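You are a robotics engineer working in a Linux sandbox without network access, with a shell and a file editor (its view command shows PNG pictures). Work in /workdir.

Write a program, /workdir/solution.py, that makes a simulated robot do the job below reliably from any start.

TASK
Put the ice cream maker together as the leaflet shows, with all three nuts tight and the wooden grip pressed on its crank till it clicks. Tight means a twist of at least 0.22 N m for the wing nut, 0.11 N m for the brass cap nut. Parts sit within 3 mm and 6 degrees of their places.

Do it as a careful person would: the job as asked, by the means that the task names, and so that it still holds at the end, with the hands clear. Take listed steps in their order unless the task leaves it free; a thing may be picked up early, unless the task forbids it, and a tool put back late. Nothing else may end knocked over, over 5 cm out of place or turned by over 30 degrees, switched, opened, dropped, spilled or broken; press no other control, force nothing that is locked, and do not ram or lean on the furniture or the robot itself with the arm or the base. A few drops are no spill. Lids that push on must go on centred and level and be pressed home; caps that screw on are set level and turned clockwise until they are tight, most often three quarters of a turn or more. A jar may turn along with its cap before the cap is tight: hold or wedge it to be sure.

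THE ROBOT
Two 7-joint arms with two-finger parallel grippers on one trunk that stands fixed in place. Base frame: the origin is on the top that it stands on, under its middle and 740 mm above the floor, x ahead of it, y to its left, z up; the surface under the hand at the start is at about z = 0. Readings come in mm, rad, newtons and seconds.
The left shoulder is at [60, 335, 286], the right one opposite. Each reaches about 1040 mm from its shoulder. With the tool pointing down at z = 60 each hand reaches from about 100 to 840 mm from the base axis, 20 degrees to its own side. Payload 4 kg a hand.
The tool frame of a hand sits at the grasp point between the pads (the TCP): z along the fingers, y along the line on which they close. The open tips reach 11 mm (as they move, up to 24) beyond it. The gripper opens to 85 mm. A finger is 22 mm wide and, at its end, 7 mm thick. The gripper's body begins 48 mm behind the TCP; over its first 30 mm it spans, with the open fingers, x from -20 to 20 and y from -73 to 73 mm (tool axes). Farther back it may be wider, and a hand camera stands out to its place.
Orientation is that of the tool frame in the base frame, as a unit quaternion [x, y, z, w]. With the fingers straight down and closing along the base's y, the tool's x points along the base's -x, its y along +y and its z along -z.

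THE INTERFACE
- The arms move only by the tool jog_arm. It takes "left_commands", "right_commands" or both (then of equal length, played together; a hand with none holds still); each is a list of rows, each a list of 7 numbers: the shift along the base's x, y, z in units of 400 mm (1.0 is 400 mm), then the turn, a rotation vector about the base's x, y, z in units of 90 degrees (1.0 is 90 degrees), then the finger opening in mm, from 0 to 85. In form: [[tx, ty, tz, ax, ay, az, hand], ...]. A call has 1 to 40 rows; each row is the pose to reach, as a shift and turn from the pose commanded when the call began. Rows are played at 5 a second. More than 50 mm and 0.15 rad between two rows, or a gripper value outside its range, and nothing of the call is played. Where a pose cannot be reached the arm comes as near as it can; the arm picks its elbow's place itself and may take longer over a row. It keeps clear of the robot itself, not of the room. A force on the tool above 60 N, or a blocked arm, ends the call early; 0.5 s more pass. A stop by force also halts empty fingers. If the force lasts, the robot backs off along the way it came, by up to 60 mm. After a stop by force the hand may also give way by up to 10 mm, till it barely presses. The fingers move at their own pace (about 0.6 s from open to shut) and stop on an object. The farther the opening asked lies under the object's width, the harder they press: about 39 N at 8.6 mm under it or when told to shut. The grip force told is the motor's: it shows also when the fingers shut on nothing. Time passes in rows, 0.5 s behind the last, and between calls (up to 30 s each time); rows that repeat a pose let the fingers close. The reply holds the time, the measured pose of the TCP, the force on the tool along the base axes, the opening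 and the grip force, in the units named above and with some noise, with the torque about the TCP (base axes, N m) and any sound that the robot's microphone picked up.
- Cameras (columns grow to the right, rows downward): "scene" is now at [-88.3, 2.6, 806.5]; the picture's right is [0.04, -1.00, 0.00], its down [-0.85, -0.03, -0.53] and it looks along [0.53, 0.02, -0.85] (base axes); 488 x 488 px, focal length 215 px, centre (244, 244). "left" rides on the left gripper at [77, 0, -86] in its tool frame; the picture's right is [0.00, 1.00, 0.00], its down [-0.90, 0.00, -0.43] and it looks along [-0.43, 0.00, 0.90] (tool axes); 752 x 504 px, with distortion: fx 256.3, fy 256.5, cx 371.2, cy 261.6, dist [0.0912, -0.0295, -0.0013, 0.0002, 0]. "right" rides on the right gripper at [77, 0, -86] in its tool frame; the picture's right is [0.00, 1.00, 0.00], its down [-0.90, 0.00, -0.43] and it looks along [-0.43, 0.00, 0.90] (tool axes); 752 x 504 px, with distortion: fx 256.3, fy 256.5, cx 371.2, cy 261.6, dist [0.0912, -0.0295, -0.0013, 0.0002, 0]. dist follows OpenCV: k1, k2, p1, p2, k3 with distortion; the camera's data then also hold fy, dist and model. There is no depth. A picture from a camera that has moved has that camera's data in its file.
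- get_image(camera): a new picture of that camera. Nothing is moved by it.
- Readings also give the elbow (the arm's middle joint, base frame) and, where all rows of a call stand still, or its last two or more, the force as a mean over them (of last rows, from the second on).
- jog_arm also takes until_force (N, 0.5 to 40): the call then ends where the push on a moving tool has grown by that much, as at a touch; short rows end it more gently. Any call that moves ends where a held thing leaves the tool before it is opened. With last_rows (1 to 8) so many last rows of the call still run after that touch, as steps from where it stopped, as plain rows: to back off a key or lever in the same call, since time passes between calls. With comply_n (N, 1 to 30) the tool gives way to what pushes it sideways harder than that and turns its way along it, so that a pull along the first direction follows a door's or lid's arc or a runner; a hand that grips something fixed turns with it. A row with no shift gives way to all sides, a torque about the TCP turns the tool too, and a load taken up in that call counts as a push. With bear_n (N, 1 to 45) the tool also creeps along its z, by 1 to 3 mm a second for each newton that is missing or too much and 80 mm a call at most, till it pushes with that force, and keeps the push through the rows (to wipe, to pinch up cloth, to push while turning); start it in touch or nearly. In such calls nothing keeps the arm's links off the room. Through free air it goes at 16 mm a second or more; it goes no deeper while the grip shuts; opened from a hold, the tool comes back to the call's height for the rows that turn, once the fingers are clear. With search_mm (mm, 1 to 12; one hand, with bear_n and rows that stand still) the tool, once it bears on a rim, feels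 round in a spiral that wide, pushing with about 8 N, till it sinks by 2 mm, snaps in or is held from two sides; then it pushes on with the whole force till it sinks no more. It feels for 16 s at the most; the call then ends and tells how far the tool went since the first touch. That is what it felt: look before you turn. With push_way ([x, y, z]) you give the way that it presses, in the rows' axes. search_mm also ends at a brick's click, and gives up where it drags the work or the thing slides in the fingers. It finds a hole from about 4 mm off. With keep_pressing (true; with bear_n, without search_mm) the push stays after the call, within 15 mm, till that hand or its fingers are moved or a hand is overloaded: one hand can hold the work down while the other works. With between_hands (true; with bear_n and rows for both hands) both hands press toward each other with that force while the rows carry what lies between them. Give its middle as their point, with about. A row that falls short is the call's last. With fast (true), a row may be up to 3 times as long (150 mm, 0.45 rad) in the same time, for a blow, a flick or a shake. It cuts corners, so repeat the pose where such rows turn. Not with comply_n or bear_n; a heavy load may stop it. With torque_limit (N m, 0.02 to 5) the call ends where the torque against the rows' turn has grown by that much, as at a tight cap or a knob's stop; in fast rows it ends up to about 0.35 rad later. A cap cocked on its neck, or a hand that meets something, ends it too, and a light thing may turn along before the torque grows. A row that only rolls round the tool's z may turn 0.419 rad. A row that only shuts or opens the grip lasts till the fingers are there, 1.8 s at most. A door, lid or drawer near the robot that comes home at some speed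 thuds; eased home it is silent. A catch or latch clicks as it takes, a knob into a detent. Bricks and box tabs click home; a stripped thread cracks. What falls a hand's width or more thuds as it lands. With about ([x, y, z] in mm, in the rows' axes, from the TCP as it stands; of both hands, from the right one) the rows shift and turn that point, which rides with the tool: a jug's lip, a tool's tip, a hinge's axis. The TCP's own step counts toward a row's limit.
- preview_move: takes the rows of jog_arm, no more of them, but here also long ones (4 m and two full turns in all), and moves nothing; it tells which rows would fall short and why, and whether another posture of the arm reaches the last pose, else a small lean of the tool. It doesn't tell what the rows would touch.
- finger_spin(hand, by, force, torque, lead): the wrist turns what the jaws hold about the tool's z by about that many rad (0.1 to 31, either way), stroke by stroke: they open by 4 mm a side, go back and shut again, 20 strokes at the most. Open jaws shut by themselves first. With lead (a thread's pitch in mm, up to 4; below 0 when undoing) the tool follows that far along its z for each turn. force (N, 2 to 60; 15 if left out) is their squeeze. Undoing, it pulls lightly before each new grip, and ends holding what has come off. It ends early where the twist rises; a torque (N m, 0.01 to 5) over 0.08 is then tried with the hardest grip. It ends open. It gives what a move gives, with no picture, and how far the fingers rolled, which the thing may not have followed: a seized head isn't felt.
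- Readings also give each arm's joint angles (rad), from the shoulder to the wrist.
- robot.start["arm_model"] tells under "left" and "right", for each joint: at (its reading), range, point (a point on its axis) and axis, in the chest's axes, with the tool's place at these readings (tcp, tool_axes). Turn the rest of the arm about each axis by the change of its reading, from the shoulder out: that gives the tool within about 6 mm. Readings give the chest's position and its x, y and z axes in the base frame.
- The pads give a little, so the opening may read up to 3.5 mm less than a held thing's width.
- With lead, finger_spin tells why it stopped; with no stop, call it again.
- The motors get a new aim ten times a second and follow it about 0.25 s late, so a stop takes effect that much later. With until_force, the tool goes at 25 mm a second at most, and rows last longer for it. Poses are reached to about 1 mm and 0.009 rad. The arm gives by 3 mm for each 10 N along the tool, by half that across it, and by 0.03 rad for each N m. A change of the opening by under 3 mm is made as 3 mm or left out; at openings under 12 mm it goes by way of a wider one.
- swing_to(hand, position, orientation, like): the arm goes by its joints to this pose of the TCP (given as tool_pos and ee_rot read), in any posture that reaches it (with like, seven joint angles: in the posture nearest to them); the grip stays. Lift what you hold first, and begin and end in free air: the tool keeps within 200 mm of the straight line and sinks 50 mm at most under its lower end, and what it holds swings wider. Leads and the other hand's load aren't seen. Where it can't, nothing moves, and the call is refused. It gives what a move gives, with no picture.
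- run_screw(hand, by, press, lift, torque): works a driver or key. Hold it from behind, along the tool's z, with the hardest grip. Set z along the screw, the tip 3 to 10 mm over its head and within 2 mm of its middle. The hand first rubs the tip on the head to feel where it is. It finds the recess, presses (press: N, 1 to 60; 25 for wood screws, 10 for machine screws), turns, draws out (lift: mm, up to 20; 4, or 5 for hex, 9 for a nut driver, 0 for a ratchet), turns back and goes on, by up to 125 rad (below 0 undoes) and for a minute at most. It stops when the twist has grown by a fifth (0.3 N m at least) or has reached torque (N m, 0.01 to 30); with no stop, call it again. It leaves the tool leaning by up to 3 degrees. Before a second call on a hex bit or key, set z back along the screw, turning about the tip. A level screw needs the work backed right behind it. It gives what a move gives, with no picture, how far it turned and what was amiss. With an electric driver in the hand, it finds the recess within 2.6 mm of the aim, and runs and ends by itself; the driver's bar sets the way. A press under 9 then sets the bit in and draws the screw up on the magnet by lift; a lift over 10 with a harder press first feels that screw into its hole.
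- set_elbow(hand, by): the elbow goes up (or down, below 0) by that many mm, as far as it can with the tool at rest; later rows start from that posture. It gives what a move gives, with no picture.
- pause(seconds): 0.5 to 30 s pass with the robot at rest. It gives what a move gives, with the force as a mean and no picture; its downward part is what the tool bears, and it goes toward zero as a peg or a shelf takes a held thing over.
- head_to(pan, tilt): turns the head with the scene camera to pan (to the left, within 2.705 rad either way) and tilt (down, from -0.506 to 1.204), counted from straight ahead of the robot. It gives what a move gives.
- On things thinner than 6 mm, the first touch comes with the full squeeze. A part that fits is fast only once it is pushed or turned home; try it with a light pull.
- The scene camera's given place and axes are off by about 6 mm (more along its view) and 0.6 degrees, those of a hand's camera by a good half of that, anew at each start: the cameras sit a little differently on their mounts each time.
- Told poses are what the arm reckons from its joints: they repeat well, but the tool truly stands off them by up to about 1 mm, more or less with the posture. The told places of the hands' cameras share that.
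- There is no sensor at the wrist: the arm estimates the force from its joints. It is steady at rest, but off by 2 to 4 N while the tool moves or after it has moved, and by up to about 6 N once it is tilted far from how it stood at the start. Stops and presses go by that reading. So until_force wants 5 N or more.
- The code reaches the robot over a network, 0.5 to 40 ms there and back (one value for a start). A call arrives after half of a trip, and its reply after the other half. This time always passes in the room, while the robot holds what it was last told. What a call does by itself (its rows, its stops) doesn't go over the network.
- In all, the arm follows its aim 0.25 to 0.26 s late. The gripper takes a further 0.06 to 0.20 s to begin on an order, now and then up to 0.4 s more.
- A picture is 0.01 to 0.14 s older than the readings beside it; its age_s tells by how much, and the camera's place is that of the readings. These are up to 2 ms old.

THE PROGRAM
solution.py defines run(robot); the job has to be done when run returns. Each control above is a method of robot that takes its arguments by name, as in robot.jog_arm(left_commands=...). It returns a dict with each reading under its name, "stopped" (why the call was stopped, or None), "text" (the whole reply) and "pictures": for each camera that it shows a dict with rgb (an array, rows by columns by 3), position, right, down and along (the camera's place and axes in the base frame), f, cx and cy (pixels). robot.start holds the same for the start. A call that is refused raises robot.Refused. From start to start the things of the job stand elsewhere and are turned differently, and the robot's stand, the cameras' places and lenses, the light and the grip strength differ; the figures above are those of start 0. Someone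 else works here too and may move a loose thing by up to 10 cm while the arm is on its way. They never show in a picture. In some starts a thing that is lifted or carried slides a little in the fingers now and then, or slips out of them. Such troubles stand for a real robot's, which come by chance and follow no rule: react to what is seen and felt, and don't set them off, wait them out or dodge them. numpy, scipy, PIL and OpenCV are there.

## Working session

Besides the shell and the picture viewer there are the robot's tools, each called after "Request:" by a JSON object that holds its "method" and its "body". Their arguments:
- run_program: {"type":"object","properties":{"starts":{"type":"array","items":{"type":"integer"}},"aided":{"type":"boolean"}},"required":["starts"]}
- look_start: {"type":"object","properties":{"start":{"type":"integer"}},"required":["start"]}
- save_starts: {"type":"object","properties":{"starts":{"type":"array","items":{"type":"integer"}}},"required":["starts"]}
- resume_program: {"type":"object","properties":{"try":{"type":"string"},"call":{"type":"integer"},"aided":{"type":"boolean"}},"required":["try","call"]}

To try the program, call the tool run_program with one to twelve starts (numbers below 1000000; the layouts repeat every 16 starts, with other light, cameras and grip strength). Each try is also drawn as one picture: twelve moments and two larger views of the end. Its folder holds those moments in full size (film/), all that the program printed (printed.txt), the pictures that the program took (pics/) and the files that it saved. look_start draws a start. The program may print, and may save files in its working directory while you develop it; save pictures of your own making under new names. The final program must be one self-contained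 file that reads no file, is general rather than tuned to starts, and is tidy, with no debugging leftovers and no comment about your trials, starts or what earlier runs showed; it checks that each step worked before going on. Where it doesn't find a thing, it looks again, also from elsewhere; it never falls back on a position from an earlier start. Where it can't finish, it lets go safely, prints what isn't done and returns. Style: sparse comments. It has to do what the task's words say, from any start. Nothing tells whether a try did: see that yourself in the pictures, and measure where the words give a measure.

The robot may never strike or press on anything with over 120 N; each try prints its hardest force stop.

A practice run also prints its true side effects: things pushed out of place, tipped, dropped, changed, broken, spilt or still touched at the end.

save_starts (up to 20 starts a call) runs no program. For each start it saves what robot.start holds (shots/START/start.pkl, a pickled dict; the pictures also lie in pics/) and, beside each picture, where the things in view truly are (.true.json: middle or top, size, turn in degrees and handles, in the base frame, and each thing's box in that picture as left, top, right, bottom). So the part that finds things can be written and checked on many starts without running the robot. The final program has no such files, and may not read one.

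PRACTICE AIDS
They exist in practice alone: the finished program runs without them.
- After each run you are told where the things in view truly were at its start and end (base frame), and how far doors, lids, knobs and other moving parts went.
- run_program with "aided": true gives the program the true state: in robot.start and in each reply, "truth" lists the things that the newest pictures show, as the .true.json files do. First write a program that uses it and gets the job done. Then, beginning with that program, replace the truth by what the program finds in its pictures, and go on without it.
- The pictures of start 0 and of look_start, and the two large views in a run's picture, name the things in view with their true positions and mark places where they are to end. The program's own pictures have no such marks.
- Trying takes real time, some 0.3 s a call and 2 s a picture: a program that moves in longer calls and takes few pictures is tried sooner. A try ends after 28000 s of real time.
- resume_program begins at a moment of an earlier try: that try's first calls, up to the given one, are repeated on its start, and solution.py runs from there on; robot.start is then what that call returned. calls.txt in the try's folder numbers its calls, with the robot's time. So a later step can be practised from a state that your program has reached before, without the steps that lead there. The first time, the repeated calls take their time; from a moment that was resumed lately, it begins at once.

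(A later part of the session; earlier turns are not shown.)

```bash
cd /workdir && cat src/l_job.py src/k_fit.py
```

```text
# ---------------------------------------------------------------- the job

class Job(Fitter):
    """The leaflet's steps."""

    def take_stock(self):
        for hand in self.hands:
            hand.move(up(hand.tool, max(365 - hand.tool[2, 3], 0)), within=12)
        views = self.survey([thing for thing in self.things if thing not in self.boards]) + self.examine(self.pail)
        label = np.array([(30 * np.sin(a), 93 * np.cos(a / 3), z) for a, z in grid([-0.8, 0, 0.8], [65, 80, 95])])
        sides, plain = [self.pail.T, self.pail.T @ upright(0, np.pi)], []
        for T in sides:
            X = apply(T, label)
            shown = [sample(view.colour("pail"), view.project(X[view.shows(X, self.occluders(self.pail))]))
                     for view in views if unit(view.eye - X.mean(0)) @ T[:3, 1] > 0.15]
            plain.append(np.mean(np.concatenate([[0.5], *shown])))
        self.pail.T = sides[np.argmin(plain)]

    def centre_dasher(self, within):
        self.dasher.T = upright([*within.middle[:2], FOOT_Z], heading(self.dasher.T[:3, 0]))

    def put_can(self):
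        hand, goal, _ = self.present(self.can, PAIL_MARKS)
        self.release(hand, self.feed(hand, goal, 20, 0, round_about(1.5)))

    def put_dasher(self):
        hand, goal, view = self.present(self.dasher, PAIL_MARKS)
        self.locate(self.can, view)
        goal = centred(goal, self.can.middle)
        self.feed(hand, goal, 145, 115, round_about(2.5), step=3)
        self.feed(hand, goal, 115, 20, round_about(1.5)[:1], step=5)
        self.release(hand, self.feed(hand, goal, 18, 0, round_about(1.5)))
        self.centre_dasher(self.can)

    def put_lid(self):
        hand, goal, view = self.present(self.lid, np.r_[ring(15, SHAFT_TOP, 8), ring(55, RIM_Z, 12)])
        self.locate(self.can, view)
        self.centre_dasher(self.can)
        # The dasher leans in the can until the lid has taken its shaft.
        self.locate(self.dasher, view)
        shaft_top = apply(self.dasher.T, (SHAFT_TOP - FOOT_Z) * EZ)
        self.centre_dasher(self.can)
        self.feed(hand, centred(goal, shaft_top), 80, 48, round_about(2.2)[:7], step=2)
        goal = centred(goal, self.can.middle)
        self.feed(hand, goal, 14, 2, round_about(1.2))
        hand.press(18)
        if hand.part[2, 3] > LID_Z + 4:
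            raise Trouble("the lid does not go home")
        self.release(hand, goal)
        self.centre_dasher(self.lid)

    def put_frame(self):
        hand, goal, view = self.present(self.frame, LUG_MARKS)
        self.locate(self.lid, view)
        self.feed(hand, centred(goal, self.lid.middle), 52, 41, round_about(1.5))
        self.release(hand, self.feed(hand, goal, 39, 0, round_about(0.8, 0.3 * DEG)))

    def put_nut(self, nut):
        top, radius = (STUD_TOP, STUD_END) if nut.kind is wing_kind else (SHAFT_TOP, SHAFT_END)
        hand, goal, view = self.present(nut, ring(20, top, 12))
        goal = centred(goal, pin_top(view, np.r_[goal[:2, 3], top], radius, 4))
        self.release(hand, self.feed(hand, goal, 11, 0, round_about(1.0), step=1))

    def fit_wing_nut(self, nut):
        if not nut.built_in:
            self.put_nut(nut)
        hand = self.straddle(nut, self.hands)
        self.screw(hand, nut)
        hand.withdraw(50)
        self.confirm(nut, hand.look())

    def put_crank(self):
        hand, goal, view = self.present(self.crank, ring(20, CRANK_Z, 12))
        goal = centred(goal, pin_top(view, apply(self.pail.T, SHAFT_TOP * EZ), SHAFT_END, 4))
        self.feed(hand, self.feed(hand, goal, 28, 19, round_about(1.2)), 16, 0, round_about(0.6, 11 * DEG))
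        hand.move(turned(hand.tool, rotvec_of(goal @ inverse(hand.part)) * EZ, hand.part[:3, 3]), within=1)
        self.release(hand, goal)
        self.crank.T = upright(goal[:3, 3], heading(self.crank.T[:3, 0]))

    def fit_cap(self):
        if not self.cap.built_in:
            self.put_nut(self.cap)
        holder, angles, posture = self.bracing()
        hand = self.straddle(self.cap, [holder.other])
        holder.jaws(30)
        holder.travel(posture)
        self.locate_crank(holder.look())
        holder.move(back(self.cage(*angles), 30), within=1.5)
        if holder.line(self.cage(*angles), step=4, rest=2, until_force=8):
            raise Trouble("the fingers do not get round the crank's pin")
        holder.jaws(15)
        self.crank.T = self.seats(self.crank)[0]
        holder.move(self.cage(*angles), step=3, within=1.5)
        self.screw(hand, self.cap)
        # Tightening has left the crank at one end of its play on the square.
        holder.jaws(5)
        hand.jaws(0)
        holder.move(turned(holder.tool, -SQUARE_PLAY * EZ, self.cap.middle), step=2, within=1.5)
        self.crank.T = self.crank.T @ upright(0, -SQUARE_PLAY)
        hand.withdraw(50)
        holder.withdraw(30)
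        self.confirm(self.cap, hand.look())

    def put_grip(self):
        hand, goal, view = self.present(self.grip, ring(25, CRANK_Z + PIN_TOP, 12))
        if not self.locate(self.crank, view):
            raise Trouble("the crank is not to be seen")
        goal = centred(goal, pin_top(view, apply(self.crank.T, [PIN_X, 0, PIN_TOP]), PIN_END, 3))
        self.release(hand, self.feed(hand, goal, 34, 1.5, round_about(1.2), step=1.2))

    def fit_grip(self):
        if not self.grip.built_in:
            self.sounds = ""
            self.put_grip()
        hand, tool = self.hover(self.grip, GRIP.points[:, 2].max() + tip_reach(0), 0, self.hands)
        hand.move(up(tool, 10), within=1.5)
        hand.line(up(tool, -4), step=1.5, until_force=6)
        for force in (20, 26, 33):
            hand.press(force)
            if "snap" in self.sounds or "click" in self.sounds:
                break
        else:
            raise Trouble("the grip has not clicked")
        hand.line(back(hand.tool, STAND_OFF), step=15)
        hand.jaws(60)
        self.confirm(self.grip, hand.look())

    def free(self, hand):
        """Gets the hand empty and out of whatever it was in."""
        if hand.held is not None:
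            hand.line(up(hand.tool, 15), step=5)
            self.check_hold(hand)
            thing, T = hand.held, hand.part
            if norm((T[:3, 3] - self.pail.middle)[:2]) < 150:
                hand.line(up(hand.tool, max(260 - thing.kind.lowest(T), 0)), step=8)
            spots = [poses[np.argsort(costs)] for poses, costs in self.stopovers(thing, T)]
            self.set_down(hand, np.concatenate(spots or [np.zeros((0, 4, 4))]))
        elif not hand.swing_clear(hand.q, hand.q, self.obstacles(), 20):
            hand.jaws(hand.width + 15)
            hand.line(back(hand.tool, 50), step=10)

    def tidy_up(self, last):
        """Frees the hands; at the last also parks them, and lowers a part that cannot be carried off."""
        for hand in self.hands:
            for attempt in range(3):
                try:
                    if last and attempt and hand.held is not None:
                        hand.line(up(hand.tool, -hand.held.kind.lowest(hand.part) - 2), step=3, until_force=7)
                        self.let_go(hand)
                    self.free(hand)
                    if last:
                        hand.park()
                    break
                except (Trouble, self.robot.Refused):
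                    continue

    def steps(self):
        wing_nuts = [(f"tightening wing nut {k + 1}", functools.partial(self.fit_wing_nut, nut))
                     for k, nut in enumerate(self.wing_nuts)]
        return [("finding the parts", self.take_stock), ("putting the can in", self.put_can),
                ("putting the dasher in", self.put_dasher), ("pressing the lid on", self.put_lid),
                ("putting the frame on", self.put_frame), *wing_nuts, ("putting the crank on", self.put_crank),
                ("tightening the cap nut", self.fit_cap), ("pressing the grip on", self.fit_grip)]

    def manage(self, name, step):
        """Tries a step a few times; tells whether it worked."""
        for attempt in range(6):
            try:
                if attempt and self.pail.T is not None:
                    self.find_pail(self.examine(self.pail)[-1])
                step()
                return True
            except (Trouble, self.robot.Refused) as trouble:
                print(f"Trouble in {name}: {trouble}")
                self.tidy_up(last=False)
        return False

    def assemble(self):
        steps = self.steps()
        while steps and self.manage(*steps[0]):
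            steps.pop(0)
        self.tidy_up(last=True)
        print("Not done: " + ", ".join(name for name, _ in steps) if steps else "The ice cream maker is put together.")


def run(robot):
    Job(robot).assemble()


# ---------------------------------------------------------------- working on the machine

# The room that a hand takes up while it turns the cap nut.
SWEEP = Shape([lathe((28, 214), (28, 240), sides=16), lathe((28, 235), (55, 255), (55, 320), sides=16),
               lathe((103, 315), (103, 420), sides=16)])


LUG_MARKS = np.r_[grid([-124, -100, 100, 124], [-16, 16], [LUG_Z]), grid([-STUD_X, STUD_X], [-4, 4], [STUD_TOP])]
PAIL_MARKS = np.r_[LUG_MARKS, ring(100, RIM_Z, 16)]


def swings(most, step):
    return [upright(0, yaw * DEG) for yaw in range(-most, most + 1, step)]


# How far a built-in part can be turned from its noted pose.
PLAY = {dasher_kind: [pose(R=axes(aside + (SHAFT_TOP - FOOT_Z) * EZ, EX)) for aside in spread(16, 4)],
        frame_kind: swings(8, 1), wing_kind: swings(42, 6),
        crank_kind: [T @ pose(R=turn(droop * DEG * EY)) for T in swings(18, 2) for droop in (0, 4, 7.5)]}


def pin_top(view, point, radius, within):
    """The middle of a pin's bright round end, which lies near the point and at its height."""
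    places, ways = point + spread(within, 0.25), ring(1, 0, 16)
    light = np.exp(view.tones[..., 2])
    inner, outer = (sample(light, view.project(places[:, None] + r * ways)).mean(1) for r in (radius - 0.6, radius + 0.6))
    return places[np.argmax(inner - 0.4 * outer)]


def round_about(step, twist=0.0):
    """Shifts and turns with which to try again, the smallest first."""
    shifts = np.r_[[0 * EZ], ring(step, 0, 6)[[0, 3, 1, 4, 2, 5]], ring(2 * step, 0, 10)]
    return np.c_[shifts, np.outer(np.resize([0, 1, -1, 2, -2], len(shifts)) * twist, EZ)]


def centred(T, point):
    return pose([*point[:2], T[2, 3]], T)


class Fitter(Carrier):
    """Brings parts to the machine, feeds them in and checks on them."""

    def sight(self, hand, X):
        """Moves so that the camera looks down on these points of the machine past the held part."""
        A, obstacles = hand.tool, self.obstacles()
        camera = A @ hand.mount
        ahead, over = unit(camera[:3, 2] * [1, 1, 0]), (X.mean(0) - camera[:3, 3]) * [1, 1, 0]
        options = []
        for along, across, rise in grid([0, 35, -35, -75, -130, -200, -280], [0, -45, 45, -75, 75], [0, 50]):
            T = shifted(A, over + along * ahead + across * np.cross(EZ, ahead) + rise * EZ)
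            view = hand.view_from(T)
            shown = view.shows(X, [(hand.held.kind.shape, T @ hand.hold)]) & view.inside(view.project(X), 25)
            options.append((gap(A, T)[0] / 1000 + between(view.eye - X.mean(0), EZ) - 3 * shown.mean(), T))
        for _, T in sorted(options, key=lambda option: option[0]):
            if hand.arm.follow(hand.q, T) is not None and hand.line_clear(A, T, obstacles):
                hand.move(T)
                break
        view = self.check_hold(hand)
        self.find_pail(view)
        return view

    def find_pail(self, view):
        if not self.follow(self.pail, [view]) and not self.seek(self.pail, [view], self.pail.middle):
            raise Trouble("the pail is not where it was")
        self.settle(self.pail, [view])
        if self.frame.built_in and self.locate(self.frame, view):
            seen = self.frame.T
            self.shift(self.pail, upright(seen[:3, 3] * [1, 1, 0], heading(seen[:3, 0])))
            self.frame.T = seen

    def locate(self, thing, view):
        """Fits a built-in part, whose height is known, to the view; tells whether it shows there."""
        shape, others = thing.kind.shape, self.occluders(thing)
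        starts = thing.T @ PLAY.get(thing.kind, [np.eye(4)])
        T = max((slide(shape, start, [view], spread(4, 0.6), others, 0.7) for start in starts), key=lambda fit: fit[0])[1]
        T = refine(shape, T, [view], near(T, np.array([1, 1, 0.1]), np.array([0.003, 0.003, 0.04])), others, (2, 1.5))
        if support(shape, T, [view], others) < SEEN:
            return False
        self.shift(thing, T)
        return True

    def present(self, thing, marks):
        """Brings the part over its seat and looks at the marks, which are counted from under the seat.

        Gives the hand, the seat and the view.
        """
        hand, rise = self.fetch(thing), SEATS[thing.kind].rise
        for _ in range(3):
            before, hold = self.pail.T, hand.hold
            goal = self.bring(hand, self.seats(thing), rise)
            view = self.sight(hand, apply(centred(before, goal[:3, 3]), marks))
            far, angle = gap(before, self.pail.T)
            if not hand.sure:
                raise Trouble(f"the {thing.kind.name} is not to be made out in the fingers")
            if far + STUD_X * angle < 12 and gap(hold, hand.hold)[1] < 6 * DEG:
                return hand, self.pail.T @ inverse(before) @ goal, view
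        raise Trouble("things do not stay in their places")

    def feed(self, hand, goal, start, end, tries, step=1.5):
        """Lowers the held part from start to end above the goal, trying round about while it is stopped short."""
        over = up(goal, max(start, hand.part[2, 3] - goal[2, 3]))
        if gap(over, hand.part)[0] > 4:
            hand.move(over @ inverse(hand.hold), step=25)
        for count, offset in enumerate(tries):
            aim = moved_by(goal, offset)
            if count % 3 == 1:
                self.check_hold(hand)
            hand.ease(up(aim, start) @ inverse(hand.hold))
            hand.move(up(aim, start) @ inverse(hand.hold), step=15, within=1)
            hand.line(up(aim, end - 3) @ inverse(hand.hold), step=step, rest=2, until_force=7)
            self.feel_hold(hand)
            height = hand.part[2, 3] - goal[2, 3]
            if height < end + 2.5:
                return aim
            hand.line(up(hand.tool, start - height), step=8)
        raise Trouble(f"the {hand.held.kind.name} does not go in")

    def release(self, hand, goal):
        """Lets go of a part that is in its seat, and sees that it stays there."""
        thing, T = hand.held, hand.part
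        self.let_go(hand)
        thing.T, thing.built_in = thing.kind.twin(centred(goal, T[:3, 3]), T), True
        self.confirm(thing, hand.look())

    def confirm(self, thing, view):
        views = [view]
        while not self.locate(thing, views[-1]):
            if len(views) == 3:
                thing.T, thing.built_in = None, False
                raise Trouble(f"the {thing.kind.name} is not in its place")
            views.append(self.look_at(thing, views))
            self.find_pail(views[-1])

    def hover(self, thing, height, opening, hands):
        """Brings a hand over a built-in part; gives the hand and its pose with the TCP at that height on the part."""
        def above(yaw):
            return tool_down(apply(thing.T, height * EZ), heading(thing.T[:3, 0]) + yaw)

        options = []
        for hand, yaw in itertools.product(hands, np.arange(0, 360, 180 if thing.kind.folds else 30) * DEG):
            cost = hand.arm.postures(above(yaw))[1]
            if len(cost) and is_clear(*carried(hand_balls(opening), above(yaw)), self.obstacles(thing)):
                options.append((cost[0] + np.dot(gap(above(yaw), hand.tool), [0.003, 0.2]), hand, yaw))
        for _, hand, yaw in sorted(options, key=lambda option: option[0]):
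            hand.other.park()
            if hand.reach(up(above(yaw), STAND_OFF)):
                hand.jaws(opening)
                self.confirm(thing, hand.look())
                if gap(up(above(yaw), STAND_OFF), hand.tool)[0] > 12:
                    return self.hover(thing, height, opening, hands)
                return hand, above(yaw)
        raise Trouble(f"no way to get at the {thing.kind.name}")

    def straddle(self, nut, hands):
        """Lowers open fingers round a nut on its thread."""
        pinch = nut.kind.pinches[0]
        hand, tool = self.hover(nut, pinch.point[2] - pinch.depth + tip_reach(pinch.width), 46, hands)
        hand.move(up(tool, 28), within=1.5)
        if hand.line(tool, step=3, rest=2, until_force=8):
            raise Trouble(f"the fingers do not get round the {nut.kind.name}")
        return hand

    def screw(self, hand, nut):
        """Turns the straddled nut until the twist stops it, and stops it again with next to no turn."""
        thread, stops, rolled = THREADS[nut.kind], 0, 0.0
        height = hand.tool[2, 3] - nut.T[2, 3]
        while stops < 2 + (rolled > 0.2):
            if nut.T[2, 3] < thread.home - 3 * thread.pitch:
                nut.T = up(nut.T, thread.home - nut.T[2, 3])
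                raise Trouble(f"the {nut.kind.name} turns without getting tight")
            # Round wings, the fingers go back wide open and by just half a turn.
            if nut.kind.folds and hand.roll_room < 2.4:
                hand.jaws(50)
                hand.roll(-np.pi)
            stroke = min(hand.roll_room - 0.9, np.pi) if nut.kind.folds else 4 * np.pi
            place = [*nut.T[:2, 3], max(nut.T[2, 3], thread.home) + height]
            hand.move(tool_down(place, heading(-hand.tool[:3, 0])), within=1.5)
            rolled, stopped = hand.spin(by=stroke, force=thread.squeeze, torque=thread.torque, lead=thread.pitch)
            nut.T = up(nut.T @ upright(0, -rolled), -thread.pitch * rolled / (2 * np.pi))
            stops = stops + 1 if stopped else 0
        if nut.T[2, 3] > thread.home + 2 * thread.pitch:
            raise Trouble(f"the {nut.kind.name} is stuck above its seat")
        nut.T = up(nut.T, thread.home - nut.T[2, 3])

    def locate_crank(self, view):
        """Notes the crank as level, for it droops only till the cap nut clamps it."""
        found = self.locate(self.crank, view)
        self.crank.T = upright(apply(self.pail.T, CRANK_Z * EZ), heading(self.crank.T[:3, 0]))
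        return found

    def cage(self, aside, lean):
        """The tool's pose with the crank's pin between its fingers, which come from outside."""
        pin = apply(self.crank.T, [PIN_X, 0, PIN_TOP - 10])
        return back(tool_down(pin, heading(-self.crank.T[:3, 0]) + aside, lean), 15)

    def bracing(self):
        """How to hold the crank while the other hand is over the cap nut: hand, angles and posture."""
        obstacles = self.obstacles(self.crank)
        options = []
        for hand, angles in itertools.product(self.hands, grid(np.arange(-60, 61, 15) * DEG, np.array([55, 65, 75]) * DEG)):
            T = self.cage(*angles)
            strain = (hand.arm.strain(T[None, :3, 3], T[None, :3, 2])
                      + hand.other.arm.strain(self.cap.T[None, :3, 3], -EZ[None]))
            options.append((strain[0] + angles[0] ** 2 + 2 * hand.outward * T[1, 2], hand, angles, T))
        for cost, hand, angles, T in sorted(options, key=lambda option: option[0]):
            balls = carried(hand_balls(30), [T, back(T, 40)])
            if np.isfinite(cost) and is_clear(*balls, [*obstacles, (SWEEP, self.pail.T)], 3):
                found = hand.posture_for(T, obstacles, ([back(T, STAND_OFF)],))
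                if found:
                    return hand, angles, found[1]
        raise Trouble("no way to hold the crank")
```

```bash
cd /workdir && cat src/j_carry.py src/i_plan.py
```

```text
# ---------------------------------------------------------------- taking and carrying parts

def fit_in_fingers(shape, T, view, pinch, shift, swing):
    """Fits a held thing, which can slide, swing and roll between the pads; gives support and pose."""
    hold = inverse(view.tool) @ T
    ways = axes(EY, hold[:3, 2] + 1e-3 * EZ)

    def prior(U):
        H = inverse(view.tool) @ U
        return np.r_[(apply(H, pinch.point) - apply(hold, pinch.point)) / shift,
                     rotvec_of(H @ inverse(hold)) @ ways / [swing / 2, 0.02, swing]]

    T = refine(shape, T, [view], prior)
    return support(shape, T, [view]), T


class Carrier(Planner):
    """Takes parts, checks how they sit in the fingers, and puts them down."""

    def pick(self, thing, plan, views):
        """Takes the thing and lifts it; tells whether it is in the fingers."""
        kind, hand, grasp, pinch = thing.kind, plan.hand, plan.grasp, plan.pinch
        way = self.access(hand, thing, thing.T, grasp, pinch.width)
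        hand.other.park()
        hand.jaws(way.opening)
        hand.travel(way.behind)
        for _ in range(3):
            hand.jaws(way.opening)
            view, others = hand.look(), self.occluders(thing)
            self.notice(view, thing)
            if support(kind.shape, pinpoint(kind, thing.T, [view], others), [view], others) < PLAIN:
                views = self.study(thing, [*views, view])
            if not views:
                return False
            thing.T = pinpoint(kind, thing.T, [view], others)
            way = self.access(hand, thing, thing.T, grasp, pinch.width)
            far, angle = gap(back(way.tool, STAND_OFF), hand.tool) if way else (np.inf, 0)
            if far > 30 or angle > 0.3:
                return False
            if far < 7 and way.opening == hand.opening:
                break
            hand.move(back(way.tool, STAND_OFF))
        hand.move(back(way.tool, 25), within=1.5)
        hand.release_opening = way.opening
        touched = hand.line(way.tool, step=3, rest=2, until_force=8)
        if not touched:
            hand.jaws(0)
        if touched or not pinch.width - 4.5 < max(hand.width, 0.1) < pinch.width + 3 or hand.width < 1:
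            self.let_go(hand)
            return False
        hold = inverse(hand.tool) @ thing.T
        across = hold[:3, :3] @ pinch.way
        hold = turned(hold, np.cross(across, EY * np.sign(across[1])), apply(hold, pinch.point))
        hand.held, hand.hold, hand.pinch = thing, shifted(hold, -apply(hold, pinch.point) * EY), pinch
        thing.T = None
        hand.line(shifted(hand.tool, way.lift), step=12)
        self.check_hold(hand)
        return True

    def let_go(self, hand):
        if hand.held is not None:
            hand.held.T, hand.held = hand.part, None
        hand.withdraw(hand.release_opening)

    def feel_hold(self, hand):
        if hand.width < max(1, hand.pinch.width - 8):
            name, hand.held = hand.held.kind.name, None
            raise Trouble(f"the {name} slipped out of the fingers")

    def check_hold(self, hand):
        """Measures how the part sits in the fingers; gives the picture."""
        view = hand.look()
        kind, pinch = hand.held.kind, hand.pinch
        self.feel_hold(hand)
        T = view.tool @ hand.hold
        score, fit = fit_in_fingers(kind.shape, T, view, pinch, [1.0, 0.5, 0.15], 0.05)
        fits = [(score + 0.06, fit)]
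        shifts = grid(np.arange(-10, 10.1), [0], np.arange(-8, 14.1)) @ view.tool[:3, :3].T
        angles = np.arange(-0.7, 0.7, np.clip(3 / kind.radius, 2 * DEG, 4 * DEG))
        for roll in (0, 0.15, -0.15, 0.3, -0.3) if kind.folds else (0,):
            starts = [turned(T @ upright(0, roll), angle * view.tool[:3, 1], apply(T, pinch.point)) for angle in angles]
            slid = sorted((slide(kind.shape, start, [view], shifts) for start in starts), key=lambda item: -item[0])
            fits += [fit_in_fingers(kind.shape, start, view, pinch, [4, 0.5, 4], 0.4) for _, start in slid[:4]]
            score, fit = max(fits, key=lambda item: item[0])
            if score > 0.82:
                break
        hand.hold, hand.sure = inverse(view.tool) @ kind.twin(fit, T), score > 0.65
        return view

    def bring(self, hand, goals, rise=None):
        """Carries the held thing to above the handiest of the goals; gives that goal."""
        grasp = inverse(hand.hold)
        costs = awkwardness(hand, hand.held.kind, goals, grasp[None], np.array([hand.pinch.width]))[:, 0]
        costs = np.minimum(costs, 30) + (rise is None) * np.arange(len(goals)) ** 0.2
        best = (np.inf, None, None)
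        for j in np.argsort(costs):
            if costs[j] >= best[0]:
                break
            way = self.access(hand, hand.held, goals[j], grasp, hand.pinch.width, rise)
            if way and costs[j] + way.cost < best[0]:
                best = (costs[j] + way.cost, goals[j], way)
        if best[1] is None:
            raise Trouble(f"no way to bring the {hand.held.kind.name} there")
        hand.release_opening = best[2].opening
        hand.travel(best[2].above)
        return best[1]

    def set_down(self, hand, goals):
        def clearing(goal):
            """The goal, raised where the finger tips would stand out below the part."""
            X, radius = carried(hand_balls(round(hand.pinch.width)), goal @ inverse(hand.hold))
            return up(goal, np.clip(hand.held.kind.lowest(goal) + 0.05 - np.min(X[..., 2] - radius), 0, 5))

        goal = self.bring(hand, np.array([clearing(goal) for goal in goals]))
        self.check_hold(hand)
        tool = goal @ inverse(hand.hold)
        hand.move(up(tool, 45))
        if not hand.line(up(tool, 10), step=5, until_force=8):
            hand.line(up(tool, -0.8), step=1.5, rest=2, until_force=6)
        self.let_go(hand)

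    def fetch(self, thing, aside=False):
        """Gets the part into a hand, held so that it can go to its seat; with aside only to a free spot."""
        shifted_off = [thing]
        for attempt in range(8):
            views = self.examine(thing)
            try:
                plan = self.plan(thing, 3 + 0.5 * attempt, aside)
            except Blocked:
                beside = [t for t in self.about(*shifted_off) if t.kind in SEATS and not t.built_in
                          and norm(t.middle - thing.middle) < t.kind.radius + thing.kind.radius + 70]
                if aside or not beside:
                    raise
                shifted_off.append(min(beside, key=lambda t: norm(t.middle - thing.middle)))
                self.fetch(shifted_off[-1], aside=True)
                continue
            thing.failed_grasps.append((plan.hand, plan.grasp))
            if self.pick(thing, plan, views):
                thing.failed_grasps.pop()
                if plan.goals is not None:
                    self.set_down(plan.hand, plan.goals)
                if plan.goals is None or aside:
                    return plan.hand
        raise Trouble(f"the {thing.kind.name} is not to be had")


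# ---------------------------------------------------------------- choosing grasps

BULGES = np.r_[np.concatenate(WRIST), box(-30, 30, -45, 45, -100, -58), box(-14, 14, -50, 50, -38, -22)]
BULGES = BULGES[ConvexHull(BULGES).vertices]


class Blocked(Trouble):
    """The fingers cannot get at a part."""


class Access(NamedTuple):
    """How a hand gets to a grasp: with open fingers from behind, with the thing from above."""
    cost: float
    tool: np.ndarray
    opening: float
    lift: np.ndarray
    behind: np.ndarray
    above: np.ndarray


class Plan(NamedTuple):
    """One carry: to the part's seat if goals is None, else to one of the goals on the table."""
    cost: float
    hand: Hand
    grasp: np.ndarray
    pinch: Pinch
    goals: object


def awkwardness(hand, kind, poses, grasps, widths):
    """A quick estimate of the cost of each grasp (columns) with the thing at each pose (rows)."""
    R = poses[:, :3, :3].transpose(0, 2, 1)
    places, pointing = grasps[:, :3, 3] @ R + poses[:, None, :3, 3], grasps[:, :3, 2] @ R
    upward = np.einsum("pi,gij->pgj", poses[:, 2, :3], grasps[:, :3, :3])
    tips = (places[..., 2] + tip_reach(widths) * upward[..., 2] - 11 * np.abs(upward[..., 0])
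            - (widths / 2 + 7.5) * np.abs(upward[..., 1]))
    possible = (upward[..., 2] < 0.05) & (np.abs(upward[..., 1]) < 0.6) & (tips > kind.lowest(poses)[:, None] + 0.85)
    upward, places, pointing = upward[possible], places[possible], pointing[possible]
    lowest = places[:, 2] + (upward @ BULGES.T).min(1)
    cost = np.full(possible.shape, np.inf)
    cost[possible] = np.where(lowest > 7, hand.arm.strain(places, pointing), np.inf) + (
        (np.arccos(np.clip(-upward[:, 2], -1, 1)) / 0.9) ** 2 + (upward[:, 1] / 0.3) ** 2
        + np.maximum(20 - lowest, 0) / 8)
    return cost


class Planner(Cell):
    """Chooses how to take a part and where to put it down on the way."""

    def access(self, hand, thing, T, grasp, width, rise=None):
        """The way to the grasp with the thing at T: lying about, or in its seat if rise is given."""
        kind, tool = thing.kind, T @ grasp
        obstacles = self.obstacles(thing)
        if not is_clear(*carried(hand_balls(round(width)), tool), obstacles):
            return None
        way = [back(tool, share * STAND_OFF) for share in (0, 0.15, 0.4, 0.7, 1)]
        for play, cost in ((20, 0.0), (12, 0.7), (7, 3.0)):
            opening = round(width + play)
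            balls = carried(hand_balls(opening), way)
            if is_clear(*balls, obstacles + [(kind.bulk, T)] * (hand.held is not thing)):
                break
        else:
            return None
        loose = self.obstacles(thing, *self.boards)
        cost += 0.8 * sum(not is_clear(*balls, loose, margin) for margin in (3, 8))
        lift = (rise or 50) * EZ
        if rise is None:
            load = np.r_[hand_balls(round(width)), kind.balls_at(inverse(grasp))]
            for aside in (0 * EZ, *ring(20, 0, 8), None):
                if aside is None:
                    cost += 5
                elif is_clear(*carried(load, [shifted(tool, k * (lift + aside)) for k in (0.3, 0.6, 1)]), loose):
                    lift = lift + aside
                    break
        found = hand.posture_for(tool, obstacles, ([way[-1]], [shifted(tool, lift)]))
        if found is None:
            return None
        return Access(cost + 0.5 * hand.arm.cost(np.array(found)).max(), tool, opening, lift, *found[1:])

    def free_spots(self, thing, count=5):
        """Level places with room around them, as points on the table or on a board."""
        X = grid(np.arange(200.0, 720, 15), np.arange(-420.0, 520, 15), [0])
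        X[:, 2] = self.floors(X)
        reach = min(thing.kind.radius, 60) + 12
        room = depth_within(self.table, X) - thing.kind.radius
        cost = np.where(room > 40, 2 * np.maximum(1 - room / 140, 0) ** 2, np.inf)
        cost += np.min([((norm(X - hand.arm.shoulder) - 580) / 200) ** 2 for hand in self.hands], 0)
        for aside in ring(0.7 * reach + 8, 0, 12):
            cost[self.floors(X + aside) != X[:, 2]] = np.inf
        for shape, T in self.obstacles(thing):
            skin = apply(T, np.concatenate(shape.skins))
            skin = skin[skin[:, 2] > (9.5 if shape.solids[0] is SLAB else 0)]
            room = cKDTree(skin[:, :2]).query(X[:, :2])[0] - reach
            cost += np.where(room > 10, 3 * np.maximum(1 - room / (50 + min(skin[:, 2].max(), 150)), 0) ** 2, np.inf)
        spots = []
        while len(spots) < count and np.isfinite(cost.min()):
            spots.append((X[cost.argmin()], cost.min()))
            cost[norm(X - spots[-1][0]) < 90] = np.inf
        return spots

    def stopovers(self, thing, T):
        """Poses to put the thing down in, with their costs: upright ones, then ones lying about like T."""
        kind = thing.kind
        usual = kind.nearest([rest for rest in kind.rests[0] if rest[2] == kind.rests[0][0][2]], T[2, :3])
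        spots = self.free_spots(thing)
        for way_up in [EZ] * (kind is not dasher_kind) + [usual] * bool(usual[2] < 0.9):
            found = [(shifted(kind.resting(way_up, yaw, spot[2]), spot * [1, 1, 0]), cost)
                     for spot, cost in spots for yaw in np.arange(24) * 15 * DEG]
            found = [(T, cost) for T, cost in found
                     if is_clear(*carried(kind.balls_at(np.eye(4), 10), up(T, 13)), self.obstacles(thing))]
            if found:
                yield np.array([T for T, _ in found]), np.array([cost for _, cost in found])

    def seats(self, thing):
        """The poses in the machine that are open to the part."""
        poses = self.pail.T @ SEATS[thing.kind].places
        for other in self.about(thing):
            if other.kind is thing.kind and other.built_in:
                poses = poses[norm(poses[:, :3, 3] - other.T[:3, 3]) > 50]
        return poses

    def plan(self, thing, regrasp_cost, aside=False):
        """The first carry of the cheapest way from where the thing lies to its seat.

        With aside it is one that ends on the table.
        """
        seat, (grasps, pinches) = SEATS[thing.kind], thing.kind.grasps
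        own, widths = np.array([(pinch.cost, pinch.width) for pinch in pinches]).T
        allowed = np.array([seat.allows(grasp, pinch) for grasp, pinch in zip(grasps, pinches)])

        def estimate(poses):
            return np.array([awkwardness(hand, thing.kind, poses, grasps, widths) for hand in self.hands])

        # By hand, goal and grasp: the cost from setting the thing down there on, and from taking it up there on.
        goals = self.seats(thing)
        onward, seats = estimate(goals) + np.where(allowed, 0, np.inf), len(goals)
        again = np.zeros_like(onward)
        for poses, costs in self.stopovers(thing, thing.T):
            there = estimate(poses)
            taken = there + own + onward.min(1, keepdims=True)
            rest = taken.min((0, 2)) + 0.5 * costs + regrasp_cost
            onward, again = np.hstack([onward, there + rest[:, None]]), np.hstack([again, taken])
            goals = np.r_[goals, poses]
        onward[:, :seats * aside] = np.inf

        def ranked(costs, count):
            order = np.argsort(costs, None)[:count]
            return zip(*np.unravel_index(order[np.isfinite(costs.flat[order])], costs.shape))

        @functools.cache
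        def retaking(j):
            """What taking it up again at this goal costs beyond the estimate."""
            for h, k in ranked(again[:, j], 8):
                way = self.access(self.hands[h], thing, goals[j], grasps[k], widths[k])
                if way:
                    return way.cost + again[h, j, k] - again[:, j].min()
            return np.inf

        first = estimate(thing.T[None])[:, 0] + own
        for hand, grasp in thing.failed_grasps:
            first[self.hands.index(hand)] += 1.2 * (np.sum(grasps[:, :3, :3] * grasp[:3, :3], (1, 2)) > 2.85)
        best = Plan(np.inf, None, None, None, None)
        for h, k in ranked(first + onward.min(1), 500):
            if first[h, k] + onward[h, :, k].min() + 0.6 > best.cost:
                break
            hand = self.hands[h]
            pick = self.access(hand, thing, thing.T, grasps[k], widths[k])
            order = [j for j, in ranked(onward[h, :, k], 40)] if pick else []
            for j in order:
                cost = first[h, k] + pick.cost + onward[h, j, k]
                if cost + 0.3 > best.cost:
                    break
                put = self.access(hand, thing, goals[j], grasps[k], widths[k], seat.rise if j < seats else None)
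                cost += np.inf if put is None else put.cost + (0 if j < seats else retaking(j))
                if cost < best.cost:
                    spots = None if j < seats else goals[[j, *[i for i in order if i >= seats]]]
                    best = Plan(cost, hand, grasps[k], pinches[k], spots)
        if best.hand is None:
            raise Blocked(f"no way to take hold of the {thing.kind.name}")
        return best
```

```bash
cd /workdir && cat src/g_hand.py
```

```text
# ---------------------------------------------------------------- moving a hand

STAND_OFF = 65.0


def back(T, distance):
    return shifted(T, -distance * T[:3, 2])


def up(T, height):
    return shifted(T, height * EZ)


def along_line(A, B, step, turn_step=0.14):
    """Poses from just after A up to B."""
    shift, rotvec = B[:3, 3] - A[:3, 3], rotvec_of(B @ inverse(A))
    n = int(max(norm(shift) / step, norm(rotvec) / turn_step)) + 1
    return [moved_by(A, np.r_[shift, rotvec] * k / n) for k in range(1, n + 1)]


def carried(balls, tools):
    """The balls at each of these poses, as places and radii."""
    tools = np.reshape(tools, (-1, 4, 4))
    X = balls[:, :3] @ tools[:, :3, :3].transpose(0, 2, 1) + tools[:, None, :3, 3]
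    return X, np.tile(balls[:, 3], (len(tools), 1))


class Hand:
    """One arm with its gripper and camera."""

    def __init__(self, cell, side):
        self.cell, self.side = cell, side
        start = cell.reply
        self.arm = Arm(start["arm_model"][side], start["chest position"])
        self.told_mount = inverse(self.tool) @ told_camera(start["pictures"][side])
        self.mount, self.tint = self.told_mount, USUAL_TINT
        self.opening = self.release_opening = 85.0
        self.held, self.hold, self.pinch, self.sure = None, None, None, True
        self.outward = 1 if side == "left" else -1
        self.home = self.arm.postures(tool_down([300, 470 * self.outward, 420], 0.5 * self.outward))[0][0]

    def reading(self, name):
        return np.array(self.cell.reply[f"{self.side}_{name}"], float)

    @property
    def tool(self):
        return pose(self.reading("tool_pos"), Rotation.from_quat(self.reading("ee_rot")).as_matrix())

    @property
    def q(self):
        return self.reading("joint angles")

    @property
    def roll_room(self):
        """How far the wrist can still turn clockwise."""
        return self.arm.high[6] - self.q[6] * self.arm.sign[6]

    @property
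    def width(self):
        return float(self.reading("width"))

    @property
    def part(self):
        return self.tool @ self.hold

    @property
    def other(self):
        return self.cell.hands[self.side == "left"]

    def view_of(self, picture):
        tool = told_camera(picture) @ inverse(self.told_mount)
        robot = [(STAND, np.eye(4)), self.other.as_obstacle(), (Shape(self.as_obstacle()[0].solids[:2]), np.eye(4))]
        return View(picture, tool @ self.mount, tool, self.width, robot, self.tint)

    def calibrate(self, views):
        """Finds the camera's true place and hue from views with open fingers, and corrects these."""
        self.mount = finger_mount(views)
        self.tint = table_tint(views)
        return [View(v.picture, v.tool @ self.mount, v.tool, 85, v.robot, self.tint) for v in views]

    def view_from(self, T):
        """What the camera would cover with the tool at this pose."""
        return View(self.cell.robot.start["pictures"][self.side], T @ self.mount, T, self.width)

    def look(self):
        self.rows([(0 * EZ, 0 * EZ, self.opening)])
        return self.view_of(self.cell.robot.get_image(camera=self.side)["pictures"][self.side])

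    # what is in the way

    def as_obstacle(self):
        tool, points = self.tool, self.arm.links(self.q[None])[0]
        rods = [rod(a, b, 47) for a, b in zip(np.r_[[self.arm.shoulder], points[1:3]], points[1:])]
        hand = [apply(tool, s) for s in gripper_shape(round(self.width)).solids + WRIST]
        return Shape(rods + hand), np.eye(4)

    def links_clear(self, q, obstacles):
        points = self.arm.links(np.reshape(q, (-1, 7)))
        X = points[:, :-1] + np.linspace(0, 1, 7)[:, None, None, None] * np.diff(points, axis=1)
        return is_clear(X, np.full(X.shape[:-1], 60.0), obstacles)

    def own_balls(self):
        balls = hand_balls(2 * round(min(self.width, 84) / 2))
        return balls if self.held is None else np.r_[balls, self.held.kind.balls_at(self.hold)]

    def swing_clear(self, start, goal, obstacles, margin):
        levers = np.array([700, 700, 500, 500, 300, 300, 150])
        q = np.linspace(start, goal, int(norm((goal - start) * levers) / 30) + 2)
        X, radius = carried(self.own_balls(), self.arm.forward(q)[0])
        return self.links_clear(q, obstacles) and is_clear(X, radius + margin, obstacles)

    def line_clear(self, A, B, obstacles, margin=0.0):
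        """The margin is taken up over the first stretch of the way."""
        way = along_line(A, B, 10)
        X, radius = carried(self.own_balls(), way)
        return is_clear(X, radius + np.minimum(np.arange(len(way)) * 2.5, margin)[:, None], obstacles)

    def exits(self, q, obstacles, margin, line_margin):
        """Postures in free air to which a straight move leads from q, the nearest first."""
        tool = self.arm.tool_at(q)
        for height in (0, 50, 110, 180, 270):
            for aside in (0 * EZ, *ring(0.4 * height, 0, 8), *ring(height, 0, 8)) if height else (0 * EZ,):
                end = self.arm.towards(q, shifted(tool, height * EZ + aside), 60.0) if height else q
                if self.swing_clear(end, end, obstacles, margin):
                    if self.line_clear(tool, self.arm.tool_at(end), obstacles, line_margin):
                        yield end
                        break

    def route(self, start, goal):
        """Postures to swing through, from one straight out of the start to one straight before the goal."""
        obstacles = [*self.cell.obstacles(), self.other.as_obstacle()]
        for margin, line_margin in ((40, 10), (20, 0), (20, -5)):
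            ends = [self.exits(q, obstacles, margin, line_margin) for q in (start, goal)]
            first, last = [], []
            for _ in range(5):
                for found, more in zip((first, last), ends):
                    found.extend(itertools.islice(more, 1))
                if first and last and self.swing_clear(first[-1], last[-1], obstacles, margin):
                    return first[-1], last[-1]
            for via in self.detours(first[-1], last[-1]) if first and last else ():
                if self.swing_clear(via, via, obstacles, margin):
                    halves = [next((q for q in found if self.swing_clear(q, via, obstacles, margin)), None)
                              for found in (first, last)]
                    if all(q is not None for q in halves):
                        return halves[0], via, halves[1]
        raise Trouble(f"no free way for the {self.side} arm")

    def detours(self, start, goal):
        """Postures to pass through: the parked one, then ones ever farther from the direct way."""
        chance = np.random.default_rng(0)
        q = start + (goal - start) * chance.random((400, 7)) + chance.normal(0, 0.4, (400, 7))
        q = q[(self.arm.room(q).min(1) > 0.1) & (q[:, 3] > 0.3) & (self.arm.links(q)[:, 1:, 2].min(1) > 300)]
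        return [self.home, *q[np.argsort(norm(q - start) + norm(q - goal))[:80]]]

    def posture_for(self, T, obstacles, onward=()):
        """A posture at the pose from which each run of poses in onward can be followed.

        Gives the postures at the pose and at the ends of the runs, or None.
        """
        options, cost = self.arm.postures(T)
        cost = cost + 0.1 * norm((options - self.q)[:, :6])
        for q in options[np.argsort(cost)[:5]]:
            found = [q]
            for run in onward:
                found.append(q)
                for U in run:
                    found[-1] = None if found[-1] is None else self.arm.follow(found[-1], U)
                if found[-1] is None:
                    break
            else:
                if self.links_clear(found, obstacles):
                    return found
        return None

    # calls to the robot

    def note(self, reply):
        self.cell.reply = reply
        self.cell.sounds += str(reply.get("heard", ""))
        return reply["stopped"]

    def rows(self, steps, **options):
        """Plays steps of (shift, rotation vector, opening), counted from where the tool is."""
        rows = [[*map(float, np.r_[shift / 400, rotvec / (np.pi / 2), opening])] for shift, rotvec, opening in steps]
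        self.opening = rows[-1][6]
        return self.note(self.cell.robot.jog_arm(**{f"{self.side}_commands": rows}, **options))

    def line(self, T, step=40.0, rest=1, **options):
        """Goes straight to the pose; gives the reason if the robot stopped early."""
        A = self.tool
        step = max(step, gap(A, T)[0] / 36)
        steps = [(U[:3, 3] - A[:3, 3], rotvec_of(U @ inverse(A)), self.opening) for U in along_line(A, T, step)]
        return self.rows(steps + steps[-1:] * rest, **options)

    def move(self, T, step=40.0, within=3.0):
        """Goes straight to the pose and makes sure that it got there."""
        for _ in range(3):
            stopped = self.line(T, step)
            far, angle = gap(self.tool, T)
            if stopped or far + 100 * angle < within:
                break
        if stopped or far + 100 * angle > 5 + 2 * within:
            raise Trouble(f"the {self.side} hand did not get there ({stopped or 'out of reach'})")

    def ease(self, T, step=5.0):
        """Goes straight to a pose close to other things, and stops at a touch."""
        if self.line(T, step, until_force=10):
            raise Trouble(f"the {self.side} hand met something")

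    def jaws(self, opening):
        if self.held is not None and opening > 0:
            raise Trouble(f"the {self.side} hand still holds the {self.held.kind.name}")
        if opening != self.opening:
            self.rows([(0 * EZ, 0 * EZ, np.clip(opening, 0, 85))] * 3)

    def withdraw(self, opening):
        self.jaws(opening)
        self.line(back(self.tool, STAND_OFF), step=15)

    def roll(self, angle):
        """Turns clockwise about the tool's own axis."""
        count = int(abs(angle) / 0.35) + 1
        shares = np.r_[1:count + 1, count] / count
        self.rows([(0 * EZ, share * angle * self.tool[:3, 2], self.opening) for share in shares])

    def press(self, force):
        return self.rows([(0 * EZ, 0 * EZ, self.opening)] * 8, bear_n=force, push_way=[0, 0, -1])

    def spin(self, **options):
        """Screws clockwise; gives how far the fingers rolled and whether the twist stopped them."""
        stopped = self.note(self.cell.robot.finger_spin(hand=self.side, **options))
        self.opening = self.width
        if stopped and "twist" not in stopped:
            raise Trouble(f"the {self.side} hand could not turn on ({stopped})")
        return abs(self.cell.reply["fingers rolled"]), bool(stopped)

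    def swing(self, q, splits=4):
        """Goes by the joints, in legs short enough to keep close to a straight line."""
        tools = self.arm.forward(np.linspace(self.q, q, 9))[0]
        places = tools[:, :3, 3]
        straight = (norm(places - np.linspace(places[0], places[-1], 9)).max() < 130
                    and places[:, 2].min() > places[[0, -1], 2].min() - 25)
        if straight:
            try:
                stopped = self.note(self.cell.robot.swing_to(
                    hand=self.side, position=places[-1].tolist(), like=q.tolist(),
                    orientation=Rotation.from_matrix(tools[-1, :3, :3]).as_quat().tolist()))
            except self.cell.robot.Refused:
                stopped = "nothing moved"
            if not stopped:
                return
            if "nothing moved" not in stopped:
                raise Trouble(f"the {self.side} arm did not get there ({stopped})")
        if splits == 0:
            return self.move(tools[-1], within=12)
        self.swing((self.q + q) / 2, splits - 1)
        self.swing(q, splits - 1)

    def travel(self, q):
        """Goes to the posture: straight out into free air, by the joints, and straight in."""
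        obstacles, goal = [*self.cell.obstacles(), self.other.as_obstacle()], self.arm.tool_at(q)
        if norm(q - self.q) < 0.6 and self.line_clear(self.tool, goal, obstacles, 10):
            return self.move(goal, within=6)
        path = self.route(self.q, q)
        if norm(path[0] - self.q) > 0.01:
            self.move(self.arm.tool_at(path[0]), within=12)
        for posture in path[1:]:
            self.swing(posture)
        if norm(path[-1] - q) > 0.01:
            self.move(goal, within=6)

    def reach(self, T):
        """Travels to the pose if a posture reaches it."""
        obstacles = [*self.cell.obstacles(), self.other.as_obstacle()]
        found = self.posture_for(T, obstacles)
        if found is None or not is_clear(*carried(self.own_balls(), T), obstacles):
            return False
        self.travel(found[0])
        return True

    def park(self):
        if np.abs(self.q - self.home).max() > 0.2:
            self.travel(self.home)


def is_clear(X, radius, obstacles, margin=0.0):
    """Whether the balls keep off the table and off the obstacles, each a shape with its pose."""
    X, radius = X.reshape(-1, 3), radius.ravel()
    if len(X) == 0 or np.any(X[:, 2] < radius):
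        return len(X) == 0
    low, high = X.min(0) - radius.max() - margin, X.max(0) + radius.max() + margin
    for shape, T in obstacles:
        corners = apply(T, shape.points)
        if np.all((corners.min(0) < high) & (corners.max(0) > low)):
            if shape.meets(apply(inverse(T), X), radius + margin):
                return False
    return True
```

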